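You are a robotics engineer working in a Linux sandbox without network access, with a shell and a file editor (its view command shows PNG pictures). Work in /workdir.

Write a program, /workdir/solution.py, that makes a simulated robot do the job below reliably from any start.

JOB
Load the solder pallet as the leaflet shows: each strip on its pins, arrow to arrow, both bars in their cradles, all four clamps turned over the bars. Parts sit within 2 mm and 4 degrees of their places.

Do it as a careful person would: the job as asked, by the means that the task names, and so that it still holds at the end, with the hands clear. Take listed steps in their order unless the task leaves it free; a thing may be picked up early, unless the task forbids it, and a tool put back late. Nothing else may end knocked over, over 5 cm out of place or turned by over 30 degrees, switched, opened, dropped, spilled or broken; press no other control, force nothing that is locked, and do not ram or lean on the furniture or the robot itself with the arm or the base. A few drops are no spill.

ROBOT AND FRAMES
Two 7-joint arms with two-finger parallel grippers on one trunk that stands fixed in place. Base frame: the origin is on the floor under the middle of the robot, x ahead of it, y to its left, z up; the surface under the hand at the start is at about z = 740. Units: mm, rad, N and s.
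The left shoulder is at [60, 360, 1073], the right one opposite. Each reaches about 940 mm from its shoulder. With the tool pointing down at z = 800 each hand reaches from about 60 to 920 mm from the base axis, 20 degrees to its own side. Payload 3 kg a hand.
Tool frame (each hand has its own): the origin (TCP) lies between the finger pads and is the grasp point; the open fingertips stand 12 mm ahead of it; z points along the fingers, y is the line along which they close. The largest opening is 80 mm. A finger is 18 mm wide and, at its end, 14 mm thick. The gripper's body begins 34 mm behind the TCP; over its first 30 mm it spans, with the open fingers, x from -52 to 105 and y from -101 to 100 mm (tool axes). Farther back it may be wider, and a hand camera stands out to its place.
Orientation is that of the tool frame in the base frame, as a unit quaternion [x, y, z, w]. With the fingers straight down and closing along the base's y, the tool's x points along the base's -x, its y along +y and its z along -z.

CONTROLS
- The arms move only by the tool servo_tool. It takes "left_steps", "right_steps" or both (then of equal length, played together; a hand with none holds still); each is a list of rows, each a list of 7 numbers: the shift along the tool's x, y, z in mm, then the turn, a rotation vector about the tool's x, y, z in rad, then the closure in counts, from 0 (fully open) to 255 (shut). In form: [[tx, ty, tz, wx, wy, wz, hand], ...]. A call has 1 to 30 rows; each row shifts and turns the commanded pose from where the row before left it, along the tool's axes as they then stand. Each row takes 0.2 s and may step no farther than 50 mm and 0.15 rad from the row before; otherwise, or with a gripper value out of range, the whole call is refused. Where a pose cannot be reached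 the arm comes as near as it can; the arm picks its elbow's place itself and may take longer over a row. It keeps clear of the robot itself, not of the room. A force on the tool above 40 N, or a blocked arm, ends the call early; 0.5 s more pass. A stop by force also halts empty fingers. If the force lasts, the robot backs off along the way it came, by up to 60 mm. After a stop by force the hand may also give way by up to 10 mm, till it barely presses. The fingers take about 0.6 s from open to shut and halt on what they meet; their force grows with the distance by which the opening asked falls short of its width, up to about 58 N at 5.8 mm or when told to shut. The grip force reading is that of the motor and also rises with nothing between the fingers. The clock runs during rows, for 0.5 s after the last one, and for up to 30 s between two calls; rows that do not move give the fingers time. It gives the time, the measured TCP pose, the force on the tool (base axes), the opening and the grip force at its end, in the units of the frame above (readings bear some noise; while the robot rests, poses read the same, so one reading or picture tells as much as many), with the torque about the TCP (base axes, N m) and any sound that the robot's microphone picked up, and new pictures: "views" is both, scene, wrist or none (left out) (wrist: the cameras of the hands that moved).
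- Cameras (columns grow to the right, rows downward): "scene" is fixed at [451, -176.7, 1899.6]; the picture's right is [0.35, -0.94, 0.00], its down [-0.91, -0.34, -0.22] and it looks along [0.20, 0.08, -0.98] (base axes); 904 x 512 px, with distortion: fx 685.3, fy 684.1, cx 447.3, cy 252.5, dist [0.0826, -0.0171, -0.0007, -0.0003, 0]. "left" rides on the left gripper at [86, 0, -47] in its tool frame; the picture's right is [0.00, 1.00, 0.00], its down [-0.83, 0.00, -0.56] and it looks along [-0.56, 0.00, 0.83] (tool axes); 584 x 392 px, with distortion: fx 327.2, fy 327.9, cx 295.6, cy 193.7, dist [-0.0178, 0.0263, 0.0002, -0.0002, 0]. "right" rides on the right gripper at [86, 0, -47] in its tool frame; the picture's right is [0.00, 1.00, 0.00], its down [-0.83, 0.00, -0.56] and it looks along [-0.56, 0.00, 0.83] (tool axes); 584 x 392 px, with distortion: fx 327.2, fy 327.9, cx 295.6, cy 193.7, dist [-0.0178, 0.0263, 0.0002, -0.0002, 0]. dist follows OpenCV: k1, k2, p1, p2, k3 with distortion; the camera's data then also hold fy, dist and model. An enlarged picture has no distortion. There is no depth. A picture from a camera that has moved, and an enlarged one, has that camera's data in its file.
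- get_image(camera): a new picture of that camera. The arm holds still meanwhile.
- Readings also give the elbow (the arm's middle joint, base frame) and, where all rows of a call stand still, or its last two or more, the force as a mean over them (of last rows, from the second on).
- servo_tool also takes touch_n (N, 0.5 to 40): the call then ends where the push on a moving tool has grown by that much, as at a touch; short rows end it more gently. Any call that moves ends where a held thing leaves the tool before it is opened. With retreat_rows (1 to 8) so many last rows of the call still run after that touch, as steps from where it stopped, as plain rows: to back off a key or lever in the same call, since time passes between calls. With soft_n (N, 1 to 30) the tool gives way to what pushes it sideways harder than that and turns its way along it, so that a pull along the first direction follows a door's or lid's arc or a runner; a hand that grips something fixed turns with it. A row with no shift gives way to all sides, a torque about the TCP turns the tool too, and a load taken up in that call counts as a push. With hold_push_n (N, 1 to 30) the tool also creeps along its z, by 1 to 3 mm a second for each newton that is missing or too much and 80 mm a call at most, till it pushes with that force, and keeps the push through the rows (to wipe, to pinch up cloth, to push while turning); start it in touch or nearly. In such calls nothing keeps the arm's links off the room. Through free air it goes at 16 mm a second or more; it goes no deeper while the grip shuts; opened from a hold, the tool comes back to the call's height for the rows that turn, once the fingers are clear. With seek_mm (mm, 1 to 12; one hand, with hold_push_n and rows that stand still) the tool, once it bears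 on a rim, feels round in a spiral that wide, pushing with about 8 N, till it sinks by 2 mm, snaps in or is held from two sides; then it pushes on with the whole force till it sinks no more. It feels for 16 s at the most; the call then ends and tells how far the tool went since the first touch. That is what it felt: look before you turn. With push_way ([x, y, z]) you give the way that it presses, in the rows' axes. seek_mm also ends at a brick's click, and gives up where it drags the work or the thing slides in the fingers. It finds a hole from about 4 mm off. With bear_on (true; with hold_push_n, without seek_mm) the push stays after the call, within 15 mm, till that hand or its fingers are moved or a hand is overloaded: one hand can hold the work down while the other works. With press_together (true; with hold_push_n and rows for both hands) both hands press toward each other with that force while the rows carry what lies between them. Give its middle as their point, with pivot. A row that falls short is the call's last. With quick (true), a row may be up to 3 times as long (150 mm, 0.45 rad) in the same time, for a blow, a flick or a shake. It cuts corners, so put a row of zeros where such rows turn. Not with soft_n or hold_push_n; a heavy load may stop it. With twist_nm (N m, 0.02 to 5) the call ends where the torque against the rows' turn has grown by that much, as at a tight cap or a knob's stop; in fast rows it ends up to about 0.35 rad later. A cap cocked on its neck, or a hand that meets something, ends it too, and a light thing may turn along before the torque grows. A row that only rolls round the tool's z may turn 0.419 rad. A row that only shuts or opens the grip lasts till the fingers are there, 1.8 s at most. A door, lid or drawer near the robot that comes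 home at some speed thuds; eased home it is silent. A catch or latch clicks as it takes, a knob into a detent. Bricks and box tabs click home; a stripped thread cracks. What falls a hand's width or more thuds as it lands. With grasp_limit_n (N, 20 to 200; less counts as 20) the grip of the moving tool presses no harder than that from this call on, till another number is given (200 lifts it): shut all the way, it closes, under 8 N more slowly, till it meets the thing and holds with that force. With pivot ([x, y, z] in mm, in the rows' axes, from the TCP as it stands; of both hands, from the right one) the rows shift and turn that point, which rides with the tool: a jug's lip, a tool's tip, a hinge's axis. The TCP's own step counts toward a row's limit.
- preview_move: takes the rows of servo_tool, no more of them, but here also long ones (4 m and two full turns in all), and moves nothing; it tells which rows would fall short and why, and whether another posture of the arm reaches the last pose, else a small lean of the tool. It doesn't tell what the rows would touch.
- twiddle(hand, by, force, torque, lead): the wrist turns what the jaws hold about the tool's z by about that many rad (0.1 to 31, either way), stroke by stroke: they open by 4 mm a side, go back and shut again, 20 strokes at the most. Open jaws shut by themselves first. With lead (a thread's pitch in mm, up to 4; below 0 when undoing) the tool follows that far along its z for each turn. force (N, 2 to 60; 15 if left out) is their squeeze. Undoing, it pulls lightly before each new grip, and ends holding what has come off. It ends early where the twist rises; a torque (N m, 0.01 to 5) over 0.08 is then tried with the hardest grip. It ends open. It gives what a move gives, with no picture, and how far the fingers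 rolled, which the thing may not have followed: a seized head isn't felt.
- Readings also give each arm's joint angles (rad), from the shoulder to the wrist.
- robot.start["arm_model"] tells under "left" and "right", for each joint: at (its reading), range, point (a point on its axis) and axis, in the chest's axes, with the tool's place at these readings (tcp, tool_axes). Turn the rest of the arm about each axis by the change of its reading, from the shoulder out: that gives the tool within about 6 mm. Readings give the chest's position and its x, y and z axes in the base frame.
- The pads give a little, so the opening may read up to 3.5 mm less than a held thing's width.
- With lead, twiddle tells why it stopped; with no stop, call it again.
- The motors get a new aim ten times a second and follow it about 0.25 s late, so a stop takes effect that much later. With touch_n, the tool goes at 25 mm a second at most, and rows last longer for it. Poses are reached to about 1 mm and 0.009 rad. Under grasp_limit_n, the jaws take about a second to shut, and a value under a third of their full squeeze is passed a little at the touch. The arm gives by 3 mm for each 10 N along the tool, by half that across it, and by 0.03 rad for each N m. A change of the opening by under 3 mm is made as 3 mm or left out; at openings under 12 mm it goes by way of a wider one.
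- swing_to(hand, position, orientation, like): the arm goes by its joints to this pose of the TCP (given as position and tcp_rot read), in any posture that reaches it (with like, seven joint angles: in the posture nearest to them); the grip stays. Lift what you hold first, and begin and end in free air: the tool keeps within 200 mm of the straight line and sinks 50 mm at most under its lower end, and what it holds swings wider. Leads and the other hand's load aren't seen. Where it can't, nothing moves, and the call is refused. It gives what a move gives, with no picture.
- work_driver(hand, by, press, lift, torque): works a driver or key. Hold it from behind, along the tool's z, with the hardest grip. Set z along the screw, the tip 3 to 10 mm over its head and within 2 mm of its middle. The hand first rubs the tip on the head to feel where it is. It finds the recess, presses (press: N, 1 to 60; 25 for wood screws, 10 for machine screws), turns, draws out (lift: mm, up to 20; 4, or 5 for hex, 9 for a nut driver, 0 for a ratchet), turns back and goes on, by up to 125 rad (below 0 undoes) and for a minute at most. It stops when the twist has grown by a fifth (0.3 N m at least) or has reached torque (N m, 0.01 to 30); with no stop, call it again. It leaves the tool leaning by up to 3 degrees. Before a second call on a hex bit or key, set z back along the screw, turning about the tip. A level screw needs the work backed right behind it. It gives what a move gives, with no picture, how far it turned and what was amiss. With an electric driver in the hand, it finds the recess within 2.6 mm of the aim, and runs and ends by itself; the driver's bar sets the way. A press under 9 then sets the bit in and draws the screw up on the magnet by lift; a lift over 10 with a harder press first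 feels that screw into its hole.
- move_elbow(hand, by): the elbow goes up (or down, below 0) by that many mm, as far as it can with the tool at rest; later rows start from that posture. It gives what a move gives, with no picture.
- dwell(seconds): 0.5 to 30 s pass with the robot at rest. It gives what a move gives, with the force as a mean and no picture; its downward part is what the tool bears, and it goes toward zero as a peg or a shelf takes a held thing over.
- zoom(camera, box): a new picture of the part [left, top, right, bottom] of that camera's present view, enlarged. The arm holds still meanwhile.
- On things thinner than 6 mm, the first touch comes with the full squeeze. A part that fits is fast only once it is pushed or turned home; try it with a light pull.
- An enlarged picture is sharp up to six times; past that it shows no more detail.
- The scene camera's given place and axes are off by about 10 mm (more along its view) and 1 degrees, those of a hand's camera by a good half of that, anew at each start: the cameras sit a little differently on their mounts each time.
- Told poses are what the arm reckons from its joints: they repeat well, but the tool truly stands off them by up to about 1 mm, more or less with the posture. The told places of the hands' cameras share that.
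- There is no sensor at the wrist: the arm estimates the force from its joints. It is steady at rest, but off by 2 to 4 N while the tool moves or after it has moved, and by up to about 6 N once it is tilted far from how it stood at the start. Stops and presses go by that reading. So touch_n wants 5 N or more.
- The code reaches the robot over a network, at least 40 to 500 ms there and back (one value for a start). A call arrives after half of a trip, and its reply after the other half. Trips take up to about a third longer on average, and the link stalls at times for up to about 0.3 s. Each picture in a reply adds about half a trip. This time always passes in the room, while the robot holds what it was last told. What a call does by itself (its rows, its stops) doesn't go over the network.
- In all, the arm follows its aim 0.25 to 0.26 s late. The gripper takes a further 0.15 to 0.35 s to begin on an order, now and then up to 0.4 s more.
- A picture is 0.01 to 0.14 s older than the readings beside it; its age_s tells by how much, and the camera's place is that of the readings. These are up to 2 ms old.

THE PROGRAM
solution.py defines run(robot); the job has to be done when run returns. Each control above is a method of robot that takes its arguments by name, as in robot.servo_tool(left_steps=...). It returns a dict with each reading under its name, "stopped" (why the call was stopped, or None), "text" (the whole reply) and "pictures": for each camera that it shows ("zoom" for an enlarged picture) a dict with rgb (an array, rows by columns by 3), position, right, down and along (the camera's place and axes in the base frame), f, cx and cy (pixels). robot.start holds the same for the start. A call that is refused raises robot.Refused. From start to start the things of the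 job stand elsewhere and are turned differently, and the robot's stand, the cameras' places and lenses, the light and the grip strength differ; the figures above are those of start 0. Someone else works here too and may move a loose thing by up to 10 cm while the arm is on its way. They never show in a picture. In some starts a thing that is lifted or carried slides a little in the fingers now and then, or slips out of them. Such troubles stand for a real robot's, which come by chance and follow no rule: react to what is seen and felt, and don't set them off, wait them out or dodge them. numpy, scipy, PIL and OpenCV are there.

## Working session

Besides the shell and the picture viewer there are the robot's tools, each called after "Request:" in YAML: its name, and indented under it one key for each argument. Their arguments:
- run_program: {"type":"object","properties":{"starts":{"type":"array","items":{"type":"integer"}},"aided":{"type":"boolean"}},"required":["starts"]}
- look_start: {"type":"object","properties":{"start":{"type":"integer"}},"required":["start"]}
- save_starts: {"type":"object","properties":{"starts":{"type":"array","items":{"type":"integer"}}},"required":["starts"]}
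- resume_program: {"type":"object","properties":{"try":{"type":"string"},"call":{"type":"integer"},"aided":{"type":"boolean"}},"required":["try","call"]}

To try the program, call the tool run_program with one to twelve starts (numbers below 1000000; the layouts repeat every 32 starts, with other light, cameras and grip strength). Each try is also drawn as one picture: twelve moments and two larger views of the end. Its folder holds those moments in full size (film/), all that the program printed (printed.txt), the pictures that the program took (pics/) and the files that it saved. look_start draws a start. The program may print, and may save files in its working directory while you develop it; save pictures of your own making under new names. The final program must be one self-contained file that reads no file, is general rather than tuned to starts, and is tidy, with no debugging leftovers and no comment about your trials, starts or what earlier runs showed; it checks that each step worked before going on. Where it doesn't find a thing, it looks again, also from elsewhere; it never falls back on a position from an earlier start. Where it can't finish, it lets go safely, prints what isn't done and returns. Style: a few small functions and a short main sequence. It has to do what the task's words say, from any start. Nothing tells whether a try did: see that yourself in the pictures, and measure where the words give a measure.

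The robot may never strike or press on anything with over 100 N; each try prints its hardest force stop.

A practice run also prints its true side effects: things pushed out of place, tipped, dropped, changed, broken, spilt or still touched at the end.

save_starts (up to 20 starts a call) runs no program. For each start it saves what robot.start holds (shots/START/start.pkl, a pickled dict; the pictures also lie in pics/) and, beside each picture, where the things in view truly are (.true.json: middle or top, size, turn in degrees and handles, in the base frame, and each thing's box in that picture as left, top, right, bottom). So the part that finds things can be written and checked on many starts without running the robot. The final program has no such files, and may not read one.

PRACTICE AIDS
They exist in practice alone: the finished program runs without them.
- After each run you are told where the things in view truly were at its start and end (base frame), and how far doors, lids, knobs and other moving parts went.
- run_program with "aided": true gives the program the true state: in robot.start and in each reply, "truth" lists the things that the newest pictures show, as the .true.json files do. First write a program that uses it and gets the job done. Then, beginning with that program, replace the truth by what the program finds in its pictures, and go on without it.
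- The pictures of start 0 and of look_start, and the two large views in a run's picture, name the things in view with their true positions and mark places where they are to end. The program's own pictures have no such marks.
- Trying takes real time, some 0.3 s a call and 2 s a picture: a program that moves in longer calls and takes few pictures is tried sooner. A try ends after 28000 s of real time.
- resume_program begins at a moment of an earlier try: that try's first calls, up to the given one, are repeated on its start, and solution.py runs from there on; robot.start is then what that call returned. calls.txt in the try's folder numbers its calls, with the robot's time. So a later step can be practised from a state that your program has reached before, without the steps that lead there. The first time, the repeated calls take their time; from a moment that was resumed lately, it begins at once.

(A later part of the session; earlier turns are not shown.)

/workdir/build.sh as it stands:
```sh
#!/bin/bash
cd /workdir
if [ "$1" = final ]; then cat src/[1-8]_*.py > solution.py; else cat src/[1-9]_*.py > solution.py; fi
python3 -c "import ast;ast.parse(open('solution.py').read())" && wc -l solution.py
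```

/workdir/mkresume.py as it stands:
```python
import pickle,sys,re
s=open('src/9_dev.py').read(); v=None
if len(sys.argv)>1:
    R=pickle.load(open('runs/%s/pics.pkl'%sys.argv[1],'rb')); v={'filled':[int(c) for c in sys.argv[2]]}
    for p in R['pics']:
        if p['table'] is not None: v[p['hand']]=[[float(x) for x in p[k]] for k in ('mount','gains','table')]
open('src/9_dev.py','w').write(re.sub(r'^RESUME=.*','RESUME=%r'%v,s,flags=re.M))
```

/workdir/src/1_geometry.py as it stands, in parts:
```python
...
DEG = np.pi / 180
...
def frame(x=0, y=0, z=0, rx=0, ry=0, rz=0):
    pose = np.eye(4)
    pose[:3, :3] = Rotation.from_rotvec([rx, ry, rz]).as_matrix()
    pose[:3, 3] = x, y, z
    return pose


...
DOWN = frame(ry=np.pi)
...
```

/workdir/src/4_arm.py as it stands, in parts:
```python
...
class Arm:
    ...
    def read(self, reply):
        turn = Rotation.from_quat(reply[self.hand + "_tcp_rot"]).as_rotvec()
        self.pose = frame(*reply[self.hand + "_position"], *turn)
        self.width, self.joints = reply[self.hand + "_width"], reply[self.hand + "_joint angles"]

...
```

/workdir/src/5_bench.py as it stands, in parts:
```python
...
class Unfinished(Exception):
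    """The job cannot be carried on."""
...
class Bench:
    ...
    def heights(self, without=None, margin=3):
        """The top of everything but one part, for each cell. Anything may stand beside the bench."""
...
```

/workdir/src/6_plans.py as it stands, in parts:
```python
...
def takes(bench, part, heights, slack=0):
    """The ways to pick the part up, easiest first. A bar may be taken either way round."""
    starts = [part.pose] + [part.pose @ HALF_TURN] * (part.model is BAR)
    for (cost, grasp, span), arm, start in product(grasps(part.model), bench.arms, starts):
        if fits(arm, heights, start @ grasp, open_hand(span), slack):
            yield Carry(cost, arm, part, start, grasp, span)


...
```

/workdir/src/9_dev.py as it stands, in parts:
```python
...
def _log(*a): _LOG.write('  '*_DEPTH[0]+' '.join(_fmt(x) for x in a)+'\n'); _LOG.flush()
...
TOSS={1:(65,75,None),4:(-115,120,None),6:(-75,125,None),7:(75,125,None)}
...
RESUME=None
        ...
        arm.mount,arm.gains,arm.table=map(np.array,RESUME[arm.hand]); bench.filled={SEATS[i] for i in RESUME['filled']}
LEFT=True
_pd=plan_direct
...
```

```bash
cd /workdir && for r in 21 22; do grep -A7 "TOSS 6" runs/029_start$r/log.txt | cut -c1-220; done; grep -A3 "TOSS 4" runs/029_start22/log.txt | cut -c1-220;  grep -A12 "<plan Carry(left bar" runs/029_start21/log.txt | cut -c1-150 | tail -3; grep -c . runs/029_start21/log.txt; grep -n "seat_part" runs/029_start21/log.txt | tail -2
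```

```text
  TOSS 6
  .299 r [613.5 -497.2 882.3 h63.4 t0.3] w 13.70 F [-1.1, -0.4, -2.9] j [-0.5, 0.4, 0.3, 2.1, -0.1, 0.7, -1.3] t 748.60 
  .300 r [491.2 73.9 1028.9 h0.2 t74.9] w 13.70 F [-0.1, -0.1, -4.3] j [1.0, 1.3, 0.3, 0.4, -1.2, 2.6, 0.6] t 754.00 
  .301 r [491.8 73.0 963.0 h0.1 t74.8] w 13.70 F [-0.4, -0.6, -2.1] j [0.9, 1.3, 0.3, 0.6, -1.1, 2.5, 0.8] t 755.10 
  .302 r [491.7 73.3 962.7 h0.1 t75.0] w 69.70 F [0.2, -0.1, -0.4] j [0.9, 1.3, 0.3, 0.5, -1.1, 2.5, 0.8] t 756.70  heard: thud, thud
  .303 r [491.2 72.8 1042.5 h0.2 t75.0] w 69.70 F [-0.6, -1.2, -1.1] j [1.0, 1.2, 0.2, 0.5, -1.1, 2.5, 0.6] t 759.00 
  >set_aside  right
  <set_aside None 0.0s
  TOSS 6
  .230 r [530.2 114.5 882.3 h90.0 t0.1] w 13.60 F [-0.7, 0.4, 0.4] j [0.4, 0.6, 0.5, 1.7, -0.4, 0.9, -0.6] t 618.70 
  .231 r [508.3 64.2 1029.5 h-179.8 t74.8] w 13.60 F [-0.2, -0.3, -1.8] j [0.9, 1.3, 0.3, 0.4, -1.3, 2.5, -2.6] t 625.60 
  .232 r [508.4 64.4 1029.3 h-179.8 t74.7] w 13.60 F [-0.1, -0.3, -1.7] j [0.9, 1.3, 0.3, 0.4, -1.3, 2.5, -2.6] t 626.60 
  .233 r [508.5 64.5 1029.2 h-179.8 t74.7] w 70.00 F [-0.1, -0.4, -0.5] j [0.9, 1.3, 0.3, 0.4, -1.3, 2.5, -2.6] t 628.50  heard: thud, thud, thud
  .234 r [507.0 61.5 1084.6 h-179.4 t74.7] w 70.00 F [-0.5, 0.4, -0.5] j [1.0, 1.2, -0.0, 0.4, -1.0, 2.5, -2.7] t 630.90 
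  >set_aside  right
  <set_aside None 0.0s
  TOSS 4
  .155 r [814.3 -350.1 887.9 h-34.9 t0.1] w 20.50 F [-0.3, -1.1, 1.7] j [-0.0, 0.9, 0.0, 1.2, -0.0, 1.0, 0.6] t 414.80 
  .156 r [506.9 60.5 1076.6 h179.9 t65.3] w 20.50 F [-0.9, 0.5, -2.0] j [1.0, 1.3, -0.0, 0.7, -1.7, 2.7, 0.1] t 422.60 
  .157 r [512.9 69.6 1077.2 h-179.6 t65.3] w 20.50 F [0.2, 0.8, -1.9] j [1.1, 1.4, -0.1, 0.5, -1.8, 2.6, -0.1] t 424.70 
    .380 l [598.3 321.1 757.7 h-168.9 t0.1] w 22.70 F [-0.7, -0.8, 1.2] j [0.1, 0.6, -0.0, 2.2, 0.0, 0.4, -2.9] t 1043.60 
    .381 l [598.4 321.1 757.8 h-168.9 t0.2] w 13.70 F [-0.5, -0.4, 1.3] j [0.1, 0.6, -0.0, 2.2, 0.0, 0.4, -2.9] t 1044.80 
    .382 l [598.4 321.2 783.2 h-168.9 t0.2] w 13.70 F [1.7, -1.7, -2.0] j [0.1, 0.5, -0.0, 2.2, 0.0, 0.4, -2.9] t 1046.20 
1412
959:  >seat_part  left bar[60.0 0.0 19.0 h90.0 t0.0]
977:  <seat_part True 0.4s
```

```bash
cd /workdir && python3 - <<'EOF'
import re
s=open('src/9_dev.py').read()
s=s[:s.index('LEFT=True')]+'''FORCE=('right',True)
_pd=plan_direct
def plan_direct(bench,part,seat):
    if FORCE and part.model is not seat.model:
        for t in takes(bench,part,bench.heights(part)):
            given=inv(part.model.righted)@t.grasp
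            if t.arm.hand==FORCE[0] and ((frame(rz=-t.arm.side*90*DEG)@DOWN@inv(given))[0,2]>0)==FORCE[1]: return t
        _log('NOFORCE')
    return _pd(bench,part,seat)
_cc=close_clamp
def close_clamp(bench,clamp):
    if RESUME: raise Unfinished('dev')
    return _cc(bench,clamp)
'''
s=re.sub(r'^TOSS=.*','TOSS={}',s,flags=re.M).replace('CAP=650','CAP=160')
open('src/9_dev.py','w').write(s)
EOF
python3 mkresume.py 026_start19 0123456; ./build.sh
```

```text
1539 solution.py
```

Request:
resume_program:
  try: "026_start19"
  call: 235

```text
start 19: the program ran to its end; ended at 773 s after 86 calls; force stops 0; side effects: none; picture: runs/030_start19/film.png
truly, at the start (base frame, mm): green socket strip middle [502.0, -217.0, 748.0], turned -172.0 degrees; green socket strip middle [638.0, -532.0, 748.0], turned 166.0 degrees; green socket strip middle [637.0, -31.0, 748.0], turned 97.0 degrees; blue socket strip middle [571.0, -508.0, 748.0], turned 176.0 degrees; blue socket strip middle [488.0, -80.0, 748.0], turned -2.0 degrees; blue socket strip middle [492.0, -344.0, 748.0], turned -11.0 degrees; hold-down bar middle [606.0, 182.0, 749.0], turned -162.0 degrees; hold-down bar middle [835.0, -580.0, 749.0], turned -168.0 degrees; front right turn clamp middle [608.0, -389.0, 774.0], turned to 0.0 degrees (shut 0.0, open 90.0); front left turn clamp middle [608.0, -151.0, 774.0], turned to 0.0 degrees (shut 0.0, open 90.0); black solder pallet middle [665.0, -270.0, 752.0], turned -90.0 degrees; back right turn clamp middle [728.0, -389.0, 774.0], turned to 0.0 degrees (shut 0.0, open 90.0); back left turn clamp middle [728.0, -151.0, 774.0], turned to 0.0 degrees (shut 0.0, open 90.0)
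truly, at the end (base frame, mm): green socket strip middle [606.0, -212.0, 751.0], turned -90.0 degrees; green socket strip middle [605.0, -328.0, 751.0], turned -90.0 degrees; green socket strip middle [605.0, -270.0, 751.0], turned -90.0 degrees; blue socket strip middle [725.0, -270.0, 751.0], turned -90.0 degrees; blue socket strip middle [725.0, -328.0, 751.0], turned -90.0 degrees; blue socket strip middle [726.0, -212.0, 751.0], turned -90.0 degrees; hold-down bar middle [605.0, -271.0, 769.0], turned -90.0 degrees; hold-down bar middle [725.0, -271.0, 769.0], turned -90.0 degrees; front right turn clamp middle [608.0, -389.0, 774.0], turned to 0.0 degrees (shut 0.0, open 90.0); sealed lead carton middle [742.0, 666.0, 1000.0], turned -87.0 degrees; back right turn clamp middle [728.0, -390.0, 774.0], turned to 0.0 degrees (shut 0.0, open 90.0); black solder pallet middle [665.0, -271.0, 752.0], turned -90.0 degrees
truly, parts that move: front right turn clamp turns from 0 (shut) to 90 (open) degrees: 0 at the start, 0 to 0 on the way, 0 at the end; front left turn clamp turns from 0 (shut) to 90 (open) degrees: 0 at the start, 0 to 0 on the way, 0 at the end; back right turn clamp turns from 0 (shut) to 90 (open) degrees: 0 at the start, 0 to 0 on the way, 0 at the end; back left turn clamp turns from 0 (shut) to 90 (open) degrees: 0 at the start, 0 to 0 on the way, 0 at the end
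Stopped: dev
Not done: a clamp is not turned over its bar; a clamp is not turned over its bar; a clamp is not turned over its bar; a clamp is not turned over its bar
```

```bash
cd /workdir && awk '/<plan|NOFORCE/{f=1} /<turn_over/{f=0} f' runs/030_start19/log.txt | grep -v "fit \|err \|is_seated\|pic " | cut -c1-175 | head -30; sed -i "s/^FORCE=.*/FORCE=('left',True)/" src/9_dev.py; ./build.sh
```

```text
  <plan Carry(right barOVER[658.4 49.2 740.0 h6.1 t0.0] [60.0 -0.0 15.0 h180.0 t0.0] w19 c0.0 None) 0.0s
  >pick  Carry(right barOVER[658.4 49.2 740.0 h6.1 t0.0] [60.0 -0.0 15.0 h180.0 t0.0] w19 c0.0 None)
    .19 l [379.5 429.8 1050.0 h0.1 t0.4] w 80.00 F [0.0, 1.2, -0.2] j [-0.1, -0.7, -0.1, 2.8, -0.1, 1.1, -0.2] t 576.90 
    .20 l [379.9 429.4 1050.1 h0.1 t0.3] w 80.00 F [-0.1, 0.5, 0.3] j [-0.1, -0.7, -0.1, 2.8, -0.1, 1.1, -0.1] t 577.90 
    .21 r [669.5 16.5 877.2 h159.8 t0.5] w 27.80 F [-1.5, 0.5, 0.0] j [0.3, 0.8, 0.3, 1.5, -0.3, 0.9, -2.1] t 584.60 
    .22 r [717.5 57.0 847.4 h-173.9 t0.1] w 27.80 F [-0.7, 1.3, -0.7] j [0.3, 1.1, 0.4, 1.0, -0.4, 1.1, -2.5] t 586.70 
    <spot_again True 2.8s
    .24 r [719.0 56.6 776.9 h-173.9 t0.2] w 27.80 F [-1.9, 1.6, 0.9] j [0.4, 1.2, 0.4, 0.9, -0.4, 1.0, -2.5] t 593.50 
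    .25 r [718.5 55.2 755.4 h-173.5 t0.2] w 27.80 F [-1.3, 1.9, 1.1] j [0.4, 1.3, 0.4, 0.9, -0.4, 1.0, -2.6] t 596.20 
    .26 r [718.5 55.1 755.5 h-173.5 t0.2] w 18.30 F [-1.3, 1.6, 1.3] j [0.4, 1.3, 0.4, 0.9, -0.4, 1.0, -2.6] t 597.20 
    .27 r [718.6 55.5 779.9 h-173.5 t0.1] w 18.30 F [-0.4, 1.7, -1.7] j [0.4, 1.2, 0.4, 1.0, -0.4, 1.0, -2.5] t 598.70 
  <pick True 2.9s
  >turn_over  right
    .28 r [718.7 55.0 879.5 h-173.5 t0.1] w 18.30 F [-0.4, 2.5, -2.4] j [0.3, 1.0, 0.4, 1.0, -0.4, 1.2, -2.6] t 601.40 
    .29 r [589.7 -61.9 979.8 h90.6 t89.9] w 18.30 F [0.2, -4.7, 4.5] j [1.2, 0.3, -0.5, 2.4, -2.3, 1.1, 1.3] t 606.70 
    .30 l [597.2 57.8 1086.0 h-89.6 t0.6] w 60.00 F [-0.8, 1.2, 0.1] j [0.3, 0.2, 0.2, 1.8, -0.0, 1.2, -1.0] t 611.40 
    .31 l [596.5 57.7 984.9 h-89.5 t0.6] w 60.00 F [-1.0, 1.0, -2.6] j [0.3, 0.3, 0.2, 1.9, -0.1, 1.0, -1.0] t 616.50 
    .32 l [596.6 58.0 985.9 h-89.4 t0.4] w 13.60 F [-0.5, 1.2, -1.1] j [0.3, 0.3, 0.2, 1.9, -0.1, 0.9, -1.0] t 618.00 
    .33 r [589.7 -61.8 979.7 h-89.4 t89.8] w 44.30 F [0.7, -6.5, 5.8] j [1.2, 0.3, -0.5, 2.4, -2.3, 1.1, 1.3] t 619.30 
    .34 r [490.1 -62.6 979.6 h-89.7 t89.8] w 44.30 F [1.8, -6.1, 5.3] j [1.3, 0.1, -0.4, 2.6, -2.2, 1.3, 1.3] t 621.50 
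    >set_aside  left
      >put_down  left [570.0 90.0 740.0 h30.0 t0.0]
        .35 r [381.6 -433.0 1048.5 h0.6 t0.3] w 44.30 F [-0.3, 2.0, -0.9] j [0.8, -1.1, -0.9, 2.7, -0.8, 1.4, 0.5] t 627.90 
        .36 r [380.4 -429.7 1050.0 h0.1 t0.0] w 44.30 F [-1.4, 1.6, -0.9] j [-0.1, -0.7, -0.1, 2.8, -0.1, 1.1, -0.1] t 630.30 
        .37 l [515.6 60.4 781.4 h29.8 t0.7] w 13.60 F [-1.2, 1.0, 0.4] j [0.7, 0.5, -0.1, 2.2, 0.1, 0.4, 1.0] t 635.20 
        <find_held [570.4 91.6 763.6 h29.8 t0.7] 0.2s
        slide bar [-3.28, -0.09, 0.0, -0.0, 0.0, 0.0]
        .39 l [514.8 58.1 755.9 h30.1 t0.2] w 13.60 F [-1.1, -0.3, 0.1] j [0.7, 0.6, -0.1, 2.2, 0.1, 0.4, 1.0] t 639.40 
        .40 l [515.1 58.3 756.0 h30.3 t0.3] w 18.60 F [-2.7, 1.0, -1.2] j [0.7, 0.6, -0.1, 2.2, 0.1, 0.4, 1.0] t 640.60 
        .41 l [514.7 58.2 805.6 h30.3 t0.3] w 18.60 F [-1.2, 0.4, -0.7] j [0.7, 0.5, -0.1, 2.2, 0.1, 0.5, 1.1] t 642.50 
1539 solution.py
```

Request:
resume_program:
  try: "026_start19"
  call: 235

```text
start 19: the program ran to its end; ended at 762 s after 89 calls; force stops 0; side effects: none; picture: runs/031_start19/film.png
truly, at the start (base frame, mm): green socket strip middle [502.0, -217.0, 748.0], turned -172.0 degrees; green socket strip middle [638.0, -532.0, 748.0], turned 166.0 degrees; green socket strip middle [637.0, -31.0, 748.0], turned 97.0 degrees; blue socket strip middle [571.0, -508.0, 748.0], turned 176.0 degrees; blue socket strip middle [488.0, -80.0, 748.0], turned -2.0 degrees; blue socket strip middle [492.0, -344.0, 748.0], turned -11.0 degrees; hold-down bar middle [606.0, 182.0, 749.0], turned -162.0 degrees; hold-down bar middle [835.0, -580.0, 749.0], turned -168.0 degrees; front right turn clamp middle [608.0, -389.0, 774.0], turned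 to 0.0 degrees (shut 0.0, open 90.0); front left turn clamp middle [608.0, -151.0, 774.0], turned to 0.0 degrees (shut 0.0, open 90.0); black solder pallet middle [665.0, -270.0, 752.0], turned -90.0 degrees; back right turn clamp middle [728.0, -389.0, 774.0], turned to 0.0 degrees (shut 0.0, open 90.0); back left turn clamp middle [728.0, -151.0, 774.0], turned to 0.0 degrees (shut 0.0, open 90.0)
truly, at the end (base frame, mm): green socket strip middle [605.0, -212.0, 751.0], turned -90.0 degrees; green socket strip middle [605.0, -328.0, 751.0], turned -90.0 degrees; green socket strip middle [605.0, -271.0, 751.0], turned -90.0 degrees; blue socket strip middle [725.0, -270.0, 751.0], turned -90.0 degrees; blue socket strip middle [725.0, -328.0, 751.0], turned -90.0 degrees; blue socket strip middle [725.0, -212.0, 751.0], turned -90.0 degrees; hold-down bar middle [605.0, -271.0, 769.0], turned -90.0 degrees; hold-down bar middle [725.0, -271.0, 769.0], turned -90.0 degrees; front right turn clamp middle [608.0, -390.0, 774.0], turned to 0.0 degrees (shut 0.0, open 90.0); sealed lead carton middle [742.0, 666.0, 1000.0], turned -87.0 degrees; back right turn clamp middle [728.0, -390.0, 774.0], turned to 0.0 degrees (shut 0.0, open 90.0); black solder pallet middle [665.0, -271.0, 752.0], turned -90.0 degrees
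truly, parts that move: front right turn clamp turns from 0 (shut) to 90 (open) degrees: 0 at the start, 0 to 0 on the way, 0 at the end; front left turn clamp turns from 0 (shut) to 90 (open) degrees: 0 at the start, 0 to 0 on the way, 0 at the end; back right turn clamp turns from 0 (shut) to 90 (open) degrees: 0 at the start, 0 to 0 on the way, 0 at the end; back left turn clamp turns from 0 (shut) to 90 (open) degrees: 0 at the start, 0 to 0 on the way, 0 at the end
Stopped: dev
Not done: a clamp is not turned over its bar; a clamp is not turned over its bar; a clamp is not turned over its bar; a clamp is not turned over its bar
```

```bash
cd /workdir && awk '/<plan|NOFORCE/{f=1} /<turn_over/{f=0} f' runs/031_start19/log.txt | grep -v "fit \|err \|is_seated\|pic " | cut -c1-155 | sed -n '1,2p;12,24p'; sed -i "s/^FORCE=.*/FORCE=('left',False)/" src/9_dev.py; ./build.sh
```

```text
  <plan Carry(left barOVER[658.4 49.4 740.0 h6.1 t0.0] [-60.0 0.0 15.0 h0.0 t0.0] w19 c0.0 None) 0.0s
  >pick  Carry(left barOVER[658.4 49.4 740.0 h6.1 t0.0] [-60.0 0.0 15.0 h0.0 t0.0] w19 c0.0 None)
    .26 l [589.3 58.8 979.7 h-90.0 t89.8] w 18.30 F [1.8, -2.2, -2.8] j [0.9, 0.3, -0.2, 2.4, -2.4, 1.1, 1.2] t 599.70 
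    .27 r [599.2 -63.1 1087.8 h90.4 t0.6] w 60.00 F [-1.6, 1.4, -0.2] j [0.3, 0.2, 0.2, 1.8, -0.0, 1.2, -1.1] t 604.40 
    .28 r [598.8 -62.3 987.4 h90.3 t0.6] w 60.00 F [0.4, 0.4, 1.0] j [0.3, 0.3, 0.2, 1.9, -0.1, 0.9, -1.0] t 609.40 
    .29 r [598.8 -62.3 987.5 h90.3 t0.6] w 13.50 F [0.1, 0.2, 1.0] j [0.3, 0.3, 0.2, 1.9, -0.1, 0.9, -1.0] t 610.90 
    .30 l [589.4 58.8 979.7 h-90.1 t89.7] w 44.30 F [0.8, -1.0, -2.0] j [0.9, 0.3, -0.2, 2.4, -2.4, 1.1, 1.2] t 612.20 
    .31 l [489.5 59.1 979.6 h-90.1 t89.7] w 44.30 F [0.9, -3.0, -0.8] j [1.0, 0.1, -0.1, 2.6, -2.2, 1.3, 1.2] t 614.50 
    >set_aside  right
      >put_down  right [600.0 -60.0 740.0 h0.0 t0.0]
        .32 l [379.8 429.1 1052.7 h-0.5 t0.4] w 44.30 F [-1.2, 0.6, -1.3] j [0.7, -1.0, -0.8, 2.7, -0.7, 1.3, 0.4] t 620.80 
        .33 l [380.2 430.0 1050.0 h-0.1 t0.2] w 44.30 F [-2.3, 1.0, -0.3] j [-0.1, -0.7, -0.1, 2.8, -0.1, 1.1, -0.1] t 623.00 
        .34 r [660.8 -60.3 782.3 h-179.9 t0.3] w 13.50 F [-0.7, 1.8, 0.0] j [0.1, 0.8, 0.4, 1.7, -0.4, 0.7, -2.4] t 627.00 
        <find_held [600.8 -60.5 762.4 h0.1 t0.3] 0.2s
        slide bar [-0.0, 0.18, 2.75, 0.0, 0.0, -0.0]
1539 solution.py
```

Request:
resume_program:
  try: "026_start19"
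  call: 235

```text
start 19: the program ran to its end; ended at 755 s after 88 calls; force stops 0; side effects: none; picture: runs/032_start19/film.png
truly, at the start (base frame, mm): green socket strip middle [502.0, -217.0, 748.0], turned -172.0 degrees; green socket strip middle [638.0, -532.0, 748.0], turned 166.0 degrees; green socket strip middle [637.0, -31.0, 748.0], turned 97.0 degrees; blue socket strip middle [571.0, -508.0, 748.0], turned 176.0 degrees; blue socket strip middle [488.0, -80.0, 748.0], turned -2.0 degrees; blue socket strip middle [492.0, -344.0, 748.0], turned -11.0 degrees; hold-down bar middle [606.0, 182.0, 749.0], turned -162.0 degrees; hold-down bar middle [835.0, -580.0, 749.0], turned -168.0 degrees; front right turn clamp middle [608.0, -389.0, 774.0], turned to 0.0 degrees (shut 0.0, open 90.0); front left turn clamp middle [608.0, -151.0, 774.0], turned to 0.0 degrees (shut 0.0, open 90.0); black solder pallet middle [665.0, -270.0, 752.0], turned -90.0 degrees; back right turn clamp middle [728.0, -389.0, 774.0], turned to 0.0 degrees (shut 0.0, open 90.0); back left turn clamp middle [728.0, -151.0, 774.0], turned to 0.0 degrees (shut 0.0, open 90.0)
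truly, at the end (base frame, mm): green socket strip middle [606.0, -212.0, 751.0], turned -90.0 degrees; green socket strip middle [605.0, -328.0, 751.0], turned -90.0 degrees; green socket strip middle [605.0, -270.0, 751.0], turned -90.0 degrees; blue socket strip middle [725.0, -270.0, 751.0], turned -90.0 degrees; blue socket strip middle [725.0, -328.0, 751.0], turned -90.0 degrees; blue socket strip middle [726.0, -212.0, 751.0], turned -90.0 degrees; hold-down bar middle [605.0, -271.0, 769.0], turned -90.0 degrees; hold-down bar middle [725.0, -271.0, 769.0], turned -90.0 degrees; front right turn clamp middle [608.0, -389.0, 774.0], turned to 0.0 degrees (shut 0.0, open 90.0); sealed lead carton middle [742.0, 666.0, 1000.0], turned -87.0 degrees; back right turn clamp middle [728.0, -390.0, 774.0], turned to 0.0 degrees (shut 0.0, open 90.0); black solder pallet middle [665.0, -270.0, 752.0], turned -90.0 degrees
truly, parts that move: front right turn clamp turns from 0 (shut) to 90 (open) degrees: 0 at the start, 0 to 0 on the way, 0 at the end; front left turn clamp turns from 0 (shut) to 90 (open) degrees: 0 at the start, 0 to 0 on the way, 0 at the end; back right turn clamp turns from 0 (shut) to 90 (open) degrees: 0 at the start, 0 to 0 on the way, 0 at the end; back left turn clamp turns from 0 (shut) to 90 (open) degrees: 0 at the start, 0 to 0 on the way, 0 at the end
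Stopped: dev
Not done: a clamp is not turned over its bar; a clamp is not turned over its bar; a clamp is not turned over its bar; a clamp is not turned over its bar
```

```bash
cd /workdir && awk '/<plan|NOFORCE/{f=1} /<turn_over/{f=0} f' runs/032_start19/log.txt | grep -v "fit \|err \|is_seated\|pic " | cut -c1-155 | sed -n '1,2p;12,24p'
```

```text
  <plan Carry(left barOVER[658.7 49.1 740.0 h6.1 t0.0] [60.0 -0.0 15.0 h180.0 t0.0] w19 c0.0 None) 0.0s
  >pick  Carry(left barOVER[658.7 49.1 740.0 h6.1 t0.0] [60.0 -0.0 15.0 h180.0 t0.0] w19 c0.0 None)
    .26 l [590.7 60.9 979.9 h-90.2 t0.3] w 18.30 F [-1.5, 1.5, -2.0] j [0.0, 0.3, 0.5, 1.9, -0.2, 0.9, -0.9] t 595.20 
    .27 r [484.0 -58.6 971.1 h89.7 t89.9] w 60.00 F [-0.7, -6.2, 5.5] j [0.4, 0.1, 0.5, 2.6, -2.2, 1.4, 1.2] t 601.70 
    .28 r [585.1 -60.6 970.4 h89.7 t89.9] w 60.00 F [-1.1, -5.7, 6.4] j [0.3, 0.3, 0.4, 2.4, -2.4, 1.3, 1.2] t 606.80 
    .29 r [585.1 -60.7 970.4 h89.7 t89.9] w 13.60 F [-0.9, -5.3, 6.6] j [0.3, 0.3, 0.4, 2.4, -2.4, 1.3, 1.2] t 608.10 
    .30 l [590.6 60.6 979.6 h-90.1 t0.3] w 44.30 F [-0.7, 1.3, -1.6] j [0.0, 0.3, 0.5, 1.9, -0.2, 0.9, -0.9] t 609.40 
    .31 l [591.0 60.5 1080.2 h-90.1 t0.3] w 44.30 F [-1.4, 1.6, -0.2] j [0.0, 0.2, 0.5, 1.8, -0.1, 1.2, -1.0] t 611.60 
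    >set_aside  right
      >put_down  right [600.0 -60.0 740.0 h0.0 t0.0]
        .32 l [381.7 431.2 1052.1 h-0.1 t0.1] w 44.30 F [-2.0, 0.6, -0.5] j [-0.3, -0.7, 0.1, 2.8, 0.1, 1.1, -0.3] t 617.00 
        .33 l [380.1 429.8 1050.1 h-0.1 t0.0] w 44.30 F [-1.5, 1.2, 0.3] j [-0.1, -0.7, -0.1, 2.8, -0.1, 1.1, -0.1] t 618.20 
        .34 r [542.1 -61.0 780.3 h-0.2 t0.5] w 13.60 F [0.0, 1.6, -0.4] j [-0.1, 0.7, 0.7, 2.1, -0.8, 0.6, 1.1] t 623.30 
        <find_held [606.6 -62.1 762.8 h-0.2 t0.5] 0.2s
        slide bar [-4.65, -0.84, 0.0, 0.0, -0.0, 0.0]
```

```bash
cd /workdir && ls && cat src/9_dev.py && cat build.sh && wc -l src/*
```

```text
arrows.pkl
ba_dev.py
base_dev.py
build.sh
cal0.pkl
dv.py
ed.py
lg.sh
lg2.sh
meas2_dev.py
meas_dev.py
mkresume.py
mont.py
o1.txt
o2.txt
pics
runs
shots
showp.py
sm.py
solution.py
src
src_v18
start0
t1.py
t10.py
t11.py
t12.py
t13.py
t14.py
t15.py
t16.py
t17.py
t18.py
t19.py
t2.py
t20.py
t21.py
t22.py
t23.py
t24.py
t25.py
t26.py
t27.py
t28.py
t29.py
t3.py
t30.py
t31.py
t32.py
t33.py
t34.py
t35.py
t36.py
t4.py
t5.py
t6.py
t7.py
t8.py
t9.py
t_plan.py
test_det.py
util_dev.py

# ================= development logging
import pickle as _pk, time as _tm, traceback as _tb
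CAP=160; _LOG=open('log.txt','w'); _PICS=[]; _DEPTH=[0]; _ST={}
def _fmt(v):
    if isinstance(v,np.ndarray) and v.shape==(4,4):
        z=np.degrees(np.arccos(np.clip(abs(v[2,2]),0,1)))
        return '[%.1f %.1f %.1f h%.1f t%.1f]'%(*v[:3,3],np.degrees(heading(v if v[2,2]>0 else v@DOWN)),z)
    if isinstance(v,np.ndarray): return str(v.round(2).tolist()) if v.size<13 else ''
    if isinstance(v,Part): return v.model.name+('OVER' if v.model.righted is not None else '')+_fmt(v.pose)
    if isinstance(v,Carry): return 'Carry(%s %s %s w%.0f c%.1f %s)'%(v.arm.hand,_fmt(v.part),_fmt(v.grasp),v.span,v.cost,_fmt(v.spot))
    if isinstance(v,Drag): return 'Drag(%s %s %s %s)'%(v.arm.hand,_fmt(v.part),_fmt(v.press),_fmt(v.shift))
    if isinstance(v,Model): return v.name
    if isinstance(v,Arm): return v.hand
    if isinstance(v,(Bench,View)): return ''
    if isinstance(v,(list,tuple)): return '('+' '.join(_fmt(x) for x in v[:9])+')'
    if isinstance(v,float): return '%.2f'%v
    return str(v)
def _log(*a): _LOG.write('  '*_DEPTH[0]+' '.join(_fmt(x) for x in a)+'\n'); _LOG.flush()
def _trace(name,enter=True):
    if name not in globals(): return
    f=globals()[name]
    def g(*a,**k):
        if enter: _log('>'+name,*a)
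        _DEPTH[0]+=1; t=_tm.process_time()
        try: r=f(*a,**k)
        finally: _DEPTH[0]-=1
        _log('<'+name,r,'%.1fs'%(_tm.process_time()-t)); return r
    globals()[name]=g
for _n in ('calibrate','survey','pick','seat_part','put_down','drag','close_clamp','load','search_pallet','set_aside','check_seats','sweep','turn_over'): _trace(_n)
for _n in ('fit_mount','track_pallet','find_held','plan','spot_again','clamp_angle','is_seated','spot','plan_turn'): _trace(_n,False)
_note=Bench.note
def _note2(self,s):
    n=len(self.loose); _note(self,s); _log('noted',*self.loose[n:],'missing',*self.missing())
Bench.note=_note2
_app=Arm.approach
def _app2(self,goal,*hs):
    for h in hs:
        _app(self,goal,h); e=unframe(inv(raised(goal,h))@self.pose); _log('err',np.r_[e[:3],np.degrees(e[3:])])
Arm.approach=_app2
_al=align
def align(view,model,*a,**k):
    f=_al(view,model,*a,**k)
    c=_tb.extract_stack()[-2].name
    if c in ('track_pallet','is_seated','find_held','clamp_angle') and (c!='find_held' or f.outline>0.5): _log('fit',model,f.pose,float(f.outline),float(f.detail),len(f.marks[0]),int(f.evidence))
    return f
_cg=check_grip
def check_grip(arm,view):
    g=arm.grasp; r=_cg(arm,view)
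    if r is not None:
        e=unframe(inv(arm.grasp)@g); _log('slide',arm.held,np.r_[(inv(arm.grasp)-inv(g))[:3,3],np.degrees(e[3:])])
    return r
_look=Arm.look
def _look2(self):
    v=_look(self); b=_ST.get('bench'); 
    _PICS.append(dict(pic=v.lens,tool=v.tool,width=self.width,mount=self.mount,gains=self.gains,table=self.table,hand=self.hand,pallet=b.pallet,held=self.held and self.held.name,over=self.held and self.held.righted is not None,grasp=self.grasp,filled=[SEATS.index(s) for s in b.filled],tag='/'.join(f.name for f in _tb.extract_stack()[:-1] if f.name not in('g','run','_run','<module>'))[-60:],truth=_ST.get('truth')))
    _log('pic',len(_PICS)-1); return v
Arm.look=_look2
_binit=Bench.__init__
def _binit2(self,robot): _ST['bench']=self; _binit(self,robot)
Bench.__init__=_binit2
class _Robot:
    def __init__(s,r): s.r=r; s.start=r.start; s.Refused=r.Refused; s.n=0; _ST['truth']=r.start.get('truth')
    def __getattr__(s,n):
        def f(**k):
            rep=getattr(s.r,n)(**k); s.n+=1
            if s.n>CAP: raise SystemError("cap")
            if rep.get('truth'): _ST['truth']=rep['truth']
            if n!='get_image' and n!='preview_move':
                h='left' if 'left_steps' in k or k.get('hand')=='left' else 'right'
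                a=[x for x in _ST['bench'].arms if x.hand==h][0]
                T=frame(*rep[h+'_position'],*Rotation.from_quat(rep[h+'_tcp_rot']).as_rotvec())
                snd=[l for l in rep['text'].split('\n') if 'sound' in l or 'heard' in l]
                _log('.%d'%s.n,h[0],T,'w',rep[h+'_width'],'F',str(rep[h+'_force']),'j',str([round(x,1) for x in rep[h+'_joint angles']]),'t',rep['clock'],('STOP '+rep['stopped'][:110]) if rep['stopped'] else '',*snd)
            return rep
        return f
_run=run
def run(robot):
    try: _run(_Robot(robot))
    except Exception: _log(_tb.format_exc()); raise
    finally:
        b=_ST['bench']; _log('END',*b.loose)
        _pk.dump(dict(pics=_PICS,bare=b.bare,backdrop=b.backdrop,loose=[(p.model.name,p.pose) for p in b.loose],pallet=b.pallet,mount=[a.mount for a in b.arms]),open('pics.pkl','wb'))

TOSS={}
_co=carry_on
def carry_on(bench,carry,seat):
    k=SEATS.index(seat); arm=carry.arm
    if k in TOSS and arm.held is seat.model:
        roll,h,where=TOSS.pop(k); _log('TOSS',k)
        near=bench.pallet@frame(*where) if where else next(free_spots(bench,BAR,bench.heights(),bench.pallet@frame(-40,290)))
        yaw=min((0,np.pi),key=lambda a:abs(wrap(a-heading(arm.pose@DOWN))))
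        arm.rise(100); travel(bench,arm,frame(*near[:2,3],TABLE+h,rx=-arm.side*roll*DEG)@frame(rz=yaw)@DOWN)
        arm.jaws(70); arm.has_part(); arm.rise(80)
        return False
    if DROP and k not in _DROPPED and carry.spot is None and arm.held is seat.model:
        _DROPPED.add(k); _ST['drop']=(arm,_RNG.uniform(0,1))
    try: return _co(bench,carry,seat)
    finally: _ST['drop']=None
DROP=False; _DROPPED=set(); _RNG=np.random.default_rng(int(_tm.time()))
_mv=Arm.move
def _mv2(self,*stops,**k):
    d=_ST.get('drop')
    if not d or d[0] is not self or self.held is None: return _mv(self,*stops,**k)
    _ST['drop']=None
    poses=self.path([self.aim,*stops,stops[-1]],k.get('step',45))
    n=len(poses)-1; at=int(n*(0.45+0.55*d[1]))-3
    rows=[[*map(float,unframe(inv(a)@b)),255 if i<at else 255*(1-(self.span+12)/80)] for i,(a,b) in enumerate(zip(poses,poses[1:]))][:at+4]
    first=len(rows)%30
    for part in (rows[:first],rows[first:]):
        if part: self.read(self.robot.servo_tool(**{self.hand+'_steps':part}))
    self.aim=self.pose; self.rise(15); self.jaws(0); _log('DROP',self.held,inv(_ST['bench'].pallet)@self.pose); return False
Arm.move=_mv2
RESUME={'filled': [0, 1, 2, 3, 4, 5, 6], 'right': [[6.987621265125889, 1.2277760590407358, 7.438947660611844, -0.00459735836370442, -0.0008601523538288569, -0.005952954397511528], [0.9922065138816833, 1.0200090408325195, 0.9883751273155212], [108.57927703857422, 100.90376281738281, 78.95662689208984]], 'left': [[0.5286754619579691, -1.4369776095037337, -7.9448124785614205, -0.005795709509003366, -0.0007988841499315291, 0.010552274693134259], [1.0319979190826416, 0.9991146922111511, 0.9707609415054321], [183.11761474609375, 167.1027069091797, 130.35305786132812]]}
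if RESUME:
    def calibrate(bench,arm):
        arm.mount,arm.gains,arm.table=map(np.array,RESUME[arm.hand]); bench.filled={SEATS[i] for i in RESUME['filled']}
FORCE=('left',False)
_pd=plan_direct
def plan_direct(bench,part,seat):
    if FORCE and part.model is not seat.model:
        for t in takes(bench,part,bench.heights(part)):
            given=inv(part.model.righted)@t.grasp
            if t.arm.hand==FORCE[0] and ((frame(rz=-t.arm.side*90*DEG)@DOWN@inv(given))[0,2]>0)==FORCE[1]: return t
        _log('NOFORCE')
    return _pd(bench,part,seat)
_cc=close_clamp
def close_clamp(bench,clamp):
    if RESUME: raise Unfinished('dev')
    return _cc(bench,clamp)
#!/bin/bash
cd /workdir
if [ "$1" = final ]; then cat src/[1-8]_*.py > solution.py; else cat src/[1-9]_*.py > solution.py; fi
python3 -c "import ast;ast.parse(open('solution.py').read())" && wc -l solution.py
   62 src/1_geometry.py
  151 src/2_models.py
  329 src/3_vision.py
  138 src/4_arm.py
  310 src/5_bench.py
  122 src/6_plans.py
  265 src/7_steps.py
   32 src/8_main.py
  130 src/9_dev.py
 1539 total
```

```bash
cd /workdir && cat src/1_geometry.py src/2_models.py
```

```text
"""Load the solder pallet: blue strips, green strips, the two bars, then the four clamps.

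Poses are 4 x 4 matrices in the base frame (mm). A thing's own frame has its origin under its
middle, level with its foot, and x along its length, towards its arrow where it has one.
"""
from collections import Counter
from contextlib import suppress
from dataclasses import dataclass, replace
from functools import cache
from itertools import chain, islice, product

import cv2
import numpy as np
from numpy.linalg import inv, norm
from scipy.optimize import least_squares
from scipy.spatial.transform import Rotation

TABLE = 740.0
DEG = np.pi / 180


# ---------------------------------------------------------------- frames

def frame(x=0, y=0, z=0, rx=0, ry=0, rz=0):
    pose = np.eye(4)
    pose[:3, :3] = Rotation.from_rotvec([rx, ry, rz]).as_matrix()
    pose[:3, 3] = x, y, z
    return pose


def unframe(pose):
    return np.r_[pose[:3, 3], Rotation.from_matrix(pose[:3, :3]).as_rotvec()]


def apply(pose, points):
    return np.asarray(points, float) @ pose[:3, :3].T + pose[:3, 3]


def heading(pose):
    return np.arctan2(pose[1, 0], pose[0, 0])


def wrap(angle):
    return (angle + np.pi) % (2 * np.pi) - np.pi


def apart(one, other):
    return norm((one - other)[:2, 3])


def raised(pose, height):
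    return frame(z=height) @ pose


def level_pose(pose, z):
    return frame(pose[0, 3], pose[1, 3], z, rz=heading(pose))


DOWN = frame(ry=np.pi)
HALF_TURN = frame(rz=np.pi)
EITHER_WAY = (np.eye(4), HALF_TURN)


# ---------------------------------------------------------------- the things of the job

DARK, WHITE, YELLOW, BLUE, GREEN, GREY, SHINY = range(7)


@dataclass(eq=False)
class Model:
    """Edge rows: point, normal away from the shade, depth of the wall below, shade, fine or not.

    Grips: cost, the span between the fingers, the frame of their tips; the usual grip is the first.
    Rolls: the angles about its length, in degrees, at which it may lean.
    An overturned part has a model of its own, in whose frame the upright model lies at righted.
    """
    name: str
    shade: int
    edges: np.ndarray
    boxes: list
    grips: list = ()
    rolls: tuple = (20,)
    bevel: float = 0
    cutouts: list = ()
    righted: np.ndarray = None

    @property
    def is_bar(self):
        return self.name == "bar"


@dataclass(eq=False)
class Part:
    model: Model
    pose: np.ndarray

    def covers(self, pose):
        return (abs(apply(inv(self.pose), pose[:3, 3])[:2]) < self.model.boxes[0][1, :2] + 8).all()


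def box(x, y, half_x, half_y, low, high):
    return np.array([[x - half_x, y - half_y, low], [x + half_x, y + half_y, high]], float)


def corners(block):
    return np.array(list(product(*block.T)))


def underside(block, pitch):
    xs, ys = (np.linspace(low, high, int((high - low) / pitch) + 2) for low, high in block.T[:2])
    return np.array(list(product(xs, ys, block[:1, 2])))


def footprint(model, margin):
    return underside(box(0, 0, *(model.boxes[0][1, :2] + margin), 0, 0), 10)


def polygon(points, z, shade, step, wall=0, fine=False, hollow=False):
    points, rows = np.array(points, float), []
    for start, end in zip(points, np.roll(points, -1, 0)):
        length = norm(end - start)
        normal = np.array([end[1] - start[1], start[0] - end[0]]) / length * (-1 if hollow else 1)
        count = max(1, round(length / step))
        rows += [[*(start + (end - start) * (i + 0.5) / count), z, *normal, wall, shade, fine]
                 for i in range(count)]
    return rows


def rim(block, shade, step, **kind):
    (x0, y0, _), (x1, y1, z) = block
    return polygon([(x0, y0), (x1, y0), (x1, y1), (x0, y1)], z, shade, step, **kind)


def ring(x, y, z, radius, shade, count, hollow=False):
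    ways = [np.array([np.cos(a), np.sin(a)]) for a in np.arange(count) * 2 * np.pi / count]
    return [[*(way * radius + (x, y)), z, *(-way if hollow else way), 0, shade, True] for way in ways]


def grips_across(span, levels, shifts):
    return [(abs(shift - shifts[0]) / 12 + 10 * levels.index(level), span, frame(-shift, 0, level))
            for level, shift in product(levels, shifts)]


ROWS, COLUMNS = (60, -60), (58, 0, -58)
PLATE, CRADLE_FLOOR = 12.0, 19.0
HOLES = ((-42, 0), (42, -9))
BOARD, SOCKETS = box(0, 0, 46, 17, 9.2, 10.5), box(0, 0, 35.5, 10.8, 10.5, 16)
BAR_FOOT, BAR_RIB = box(0, 0, 106, 6.8, 0, 4.9), box(0, 0, 75, 6.8, 4.9, 18.9)
WING = box(0, 0, 13.5, 3.2, 28, 45.5)
CLAMPS = [(x, side) for side in (-1, 1) for x in ROWS]
CLAMP_Y = 119


def pallet_model():
    plate = box(0, 0, 121.8, 137.7, 0, PLATE)
    edges, windows = rim(plate, DARK, 12, wall=PLATE), []
    for x, y in product(ROWS, COLUMNS):
        windows.append(box(x, y, 38.1, 27.1, 0, PLATE))
        edges += rim(windows[-1], DARK, 18, wall=PLATE, hollow=True)
        edges += polygon([(x + 47.7, y + 0.7), (x + 53.5, y + 6), (x + 47.7, y + 11.3)],
                         PLATE, WHITE, 3, fine=True)
        for dx, dy in HOLES:
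            edges += ring(x + dx, y + dy, PLATE, 3.5, YELLOW, 12)
    wings = [box(x, side * CLAMP_Y, 14, 14, PLATE, WING[1, 2]) for x, side in CLAMPS]
    tongues = [box(x + 10, side * CLAMP_Y, 17, 6, PLATE, WING[0, 2]) for x, side in CLAMPS]
    cradles = [box(x, side * 99, 12, 11, PLATE, 24) for x, side in CLAMPS]
    return Model("pallet", DARK, np.array(edges), [plate] + wings + tongues + cradles, cutouts=windows)


def strip_model(name, shade):
    edges = rim(BOARD, shade, 3, wall=1.3)
    for x, y in product((np.arange(10) - 4.5) * 7.3, (7.2, -7.2)):
        edges += rim(box(x, y, 1.6, 2.25, 12, 16), WHITE, 3.5, fine=True, hollow=True)
    grips = grips_across(21.6, (10.6, 13.2), (0, -12, 12, -24, 24)) + [(8, 71, frame(z=10.6, rz=90 * DEG))]
    return Model(name, shade, np.array(edges), [BOARD, SOCKETS], grips, rolls=(20, 45, 66))


def bar_model():
    edges = rim(BAR_RIB, GREY, 3) + [e for e in rim(BAR_FOOT, GREY, 3) if abs(e[0]) > 78]
    edges += [[end * block[1, 0], y, z, end, 0, 0, SHINY, True]
              for block in (BAR_FOOT, BAR_RIB) for z in block[:, 2] for end in (1, -1) for y in range(-5, 6)]
    grips = grips_across(13.6, (6, 13.2), (36, 46, 56))
    return Model("bar", GREY, np.array(edges), [BAR_FOOT, BAR_RIB], grips, bevel=0.45)


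def pins_up(strip):
    board = box(0, 0, 46, 17, 5.5, 6.8)
    edges = rim(board, strip.shade, 3, wall=1.3)
    for x, y in HOLES:
        edges += ring(x, -y, 6.8, 1.6, strip.shade, 20, hollow=True)
    return replace(strip, edges=np.array(edges), boxes=[board], grips=grips_across(34, (2, 4), (24, 12)),
                   rolls=(20,), righted=frame(z=16, rx=np.pi))


def on_its_side(bar):
    half = [(106, -9.45), (106, -4.55), (75, -4.55), (75, 9.45)]
    edges = polygon(half + [(-x, y) for x, y in half[::-1]], 13.6, GREY, 3)
    edges += [[end * x, y, 13.6, end, 0, 0, SHINY, True] for end in (1, -1)
              for x, ys in ((106, np.arange(-8.5, -5, 0.5)), (75, range(-3, 9))) for y in ys]
    return replace(bar, edges=np.array(edges), boxes=[box(0, 0, x, 9.45, 0, 13.6) for x in (106, 75)],
                   grips=grips_across(18.9, (3, 8), (60, 50)), righted=frame(0, -9.45, 6.8, rx=-90 * DEG))


PALLET, BAR = pallet_model(), bar_model()
PINS = [box(x + dx, y + dy, 1.5, 1.5, PLATE, 17.5) for x, y, (dx, dy) in product(ROWS, COLUMNS, HOLES)]
BLUE_STRIP, GREEN_STRIP = strip_model("blue strip", BLUE), strip_model("green strip", GREEN)
UPRIGHT = {model.name: model for model in (BLUE_STRIP, GREEN_STRIP, BAR)}
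OVERTURNED = {BLUE_STRIP: pins_up(BLUE_STRIP), GREEN_STRIP: pins_up(GREEN_STRIP), BAR: on_its_side(BAR)}

# Where each part belongs, in the pallet's frame and in the leaflet's order.
STRIP_SEATS = [Part(model, frame(x, y, PLATE - BOARD[0, 2]))
               for model, x in zip((BLUE_STRIP, GREEN_STRIP), ROWS) for y in COLUMNS]
SEATS = STRIP_SEATS + [Part(BAR, frame(x, 0, CRADLE_FLOOR, rz=90 * DEG)) for x in ROWS]
```

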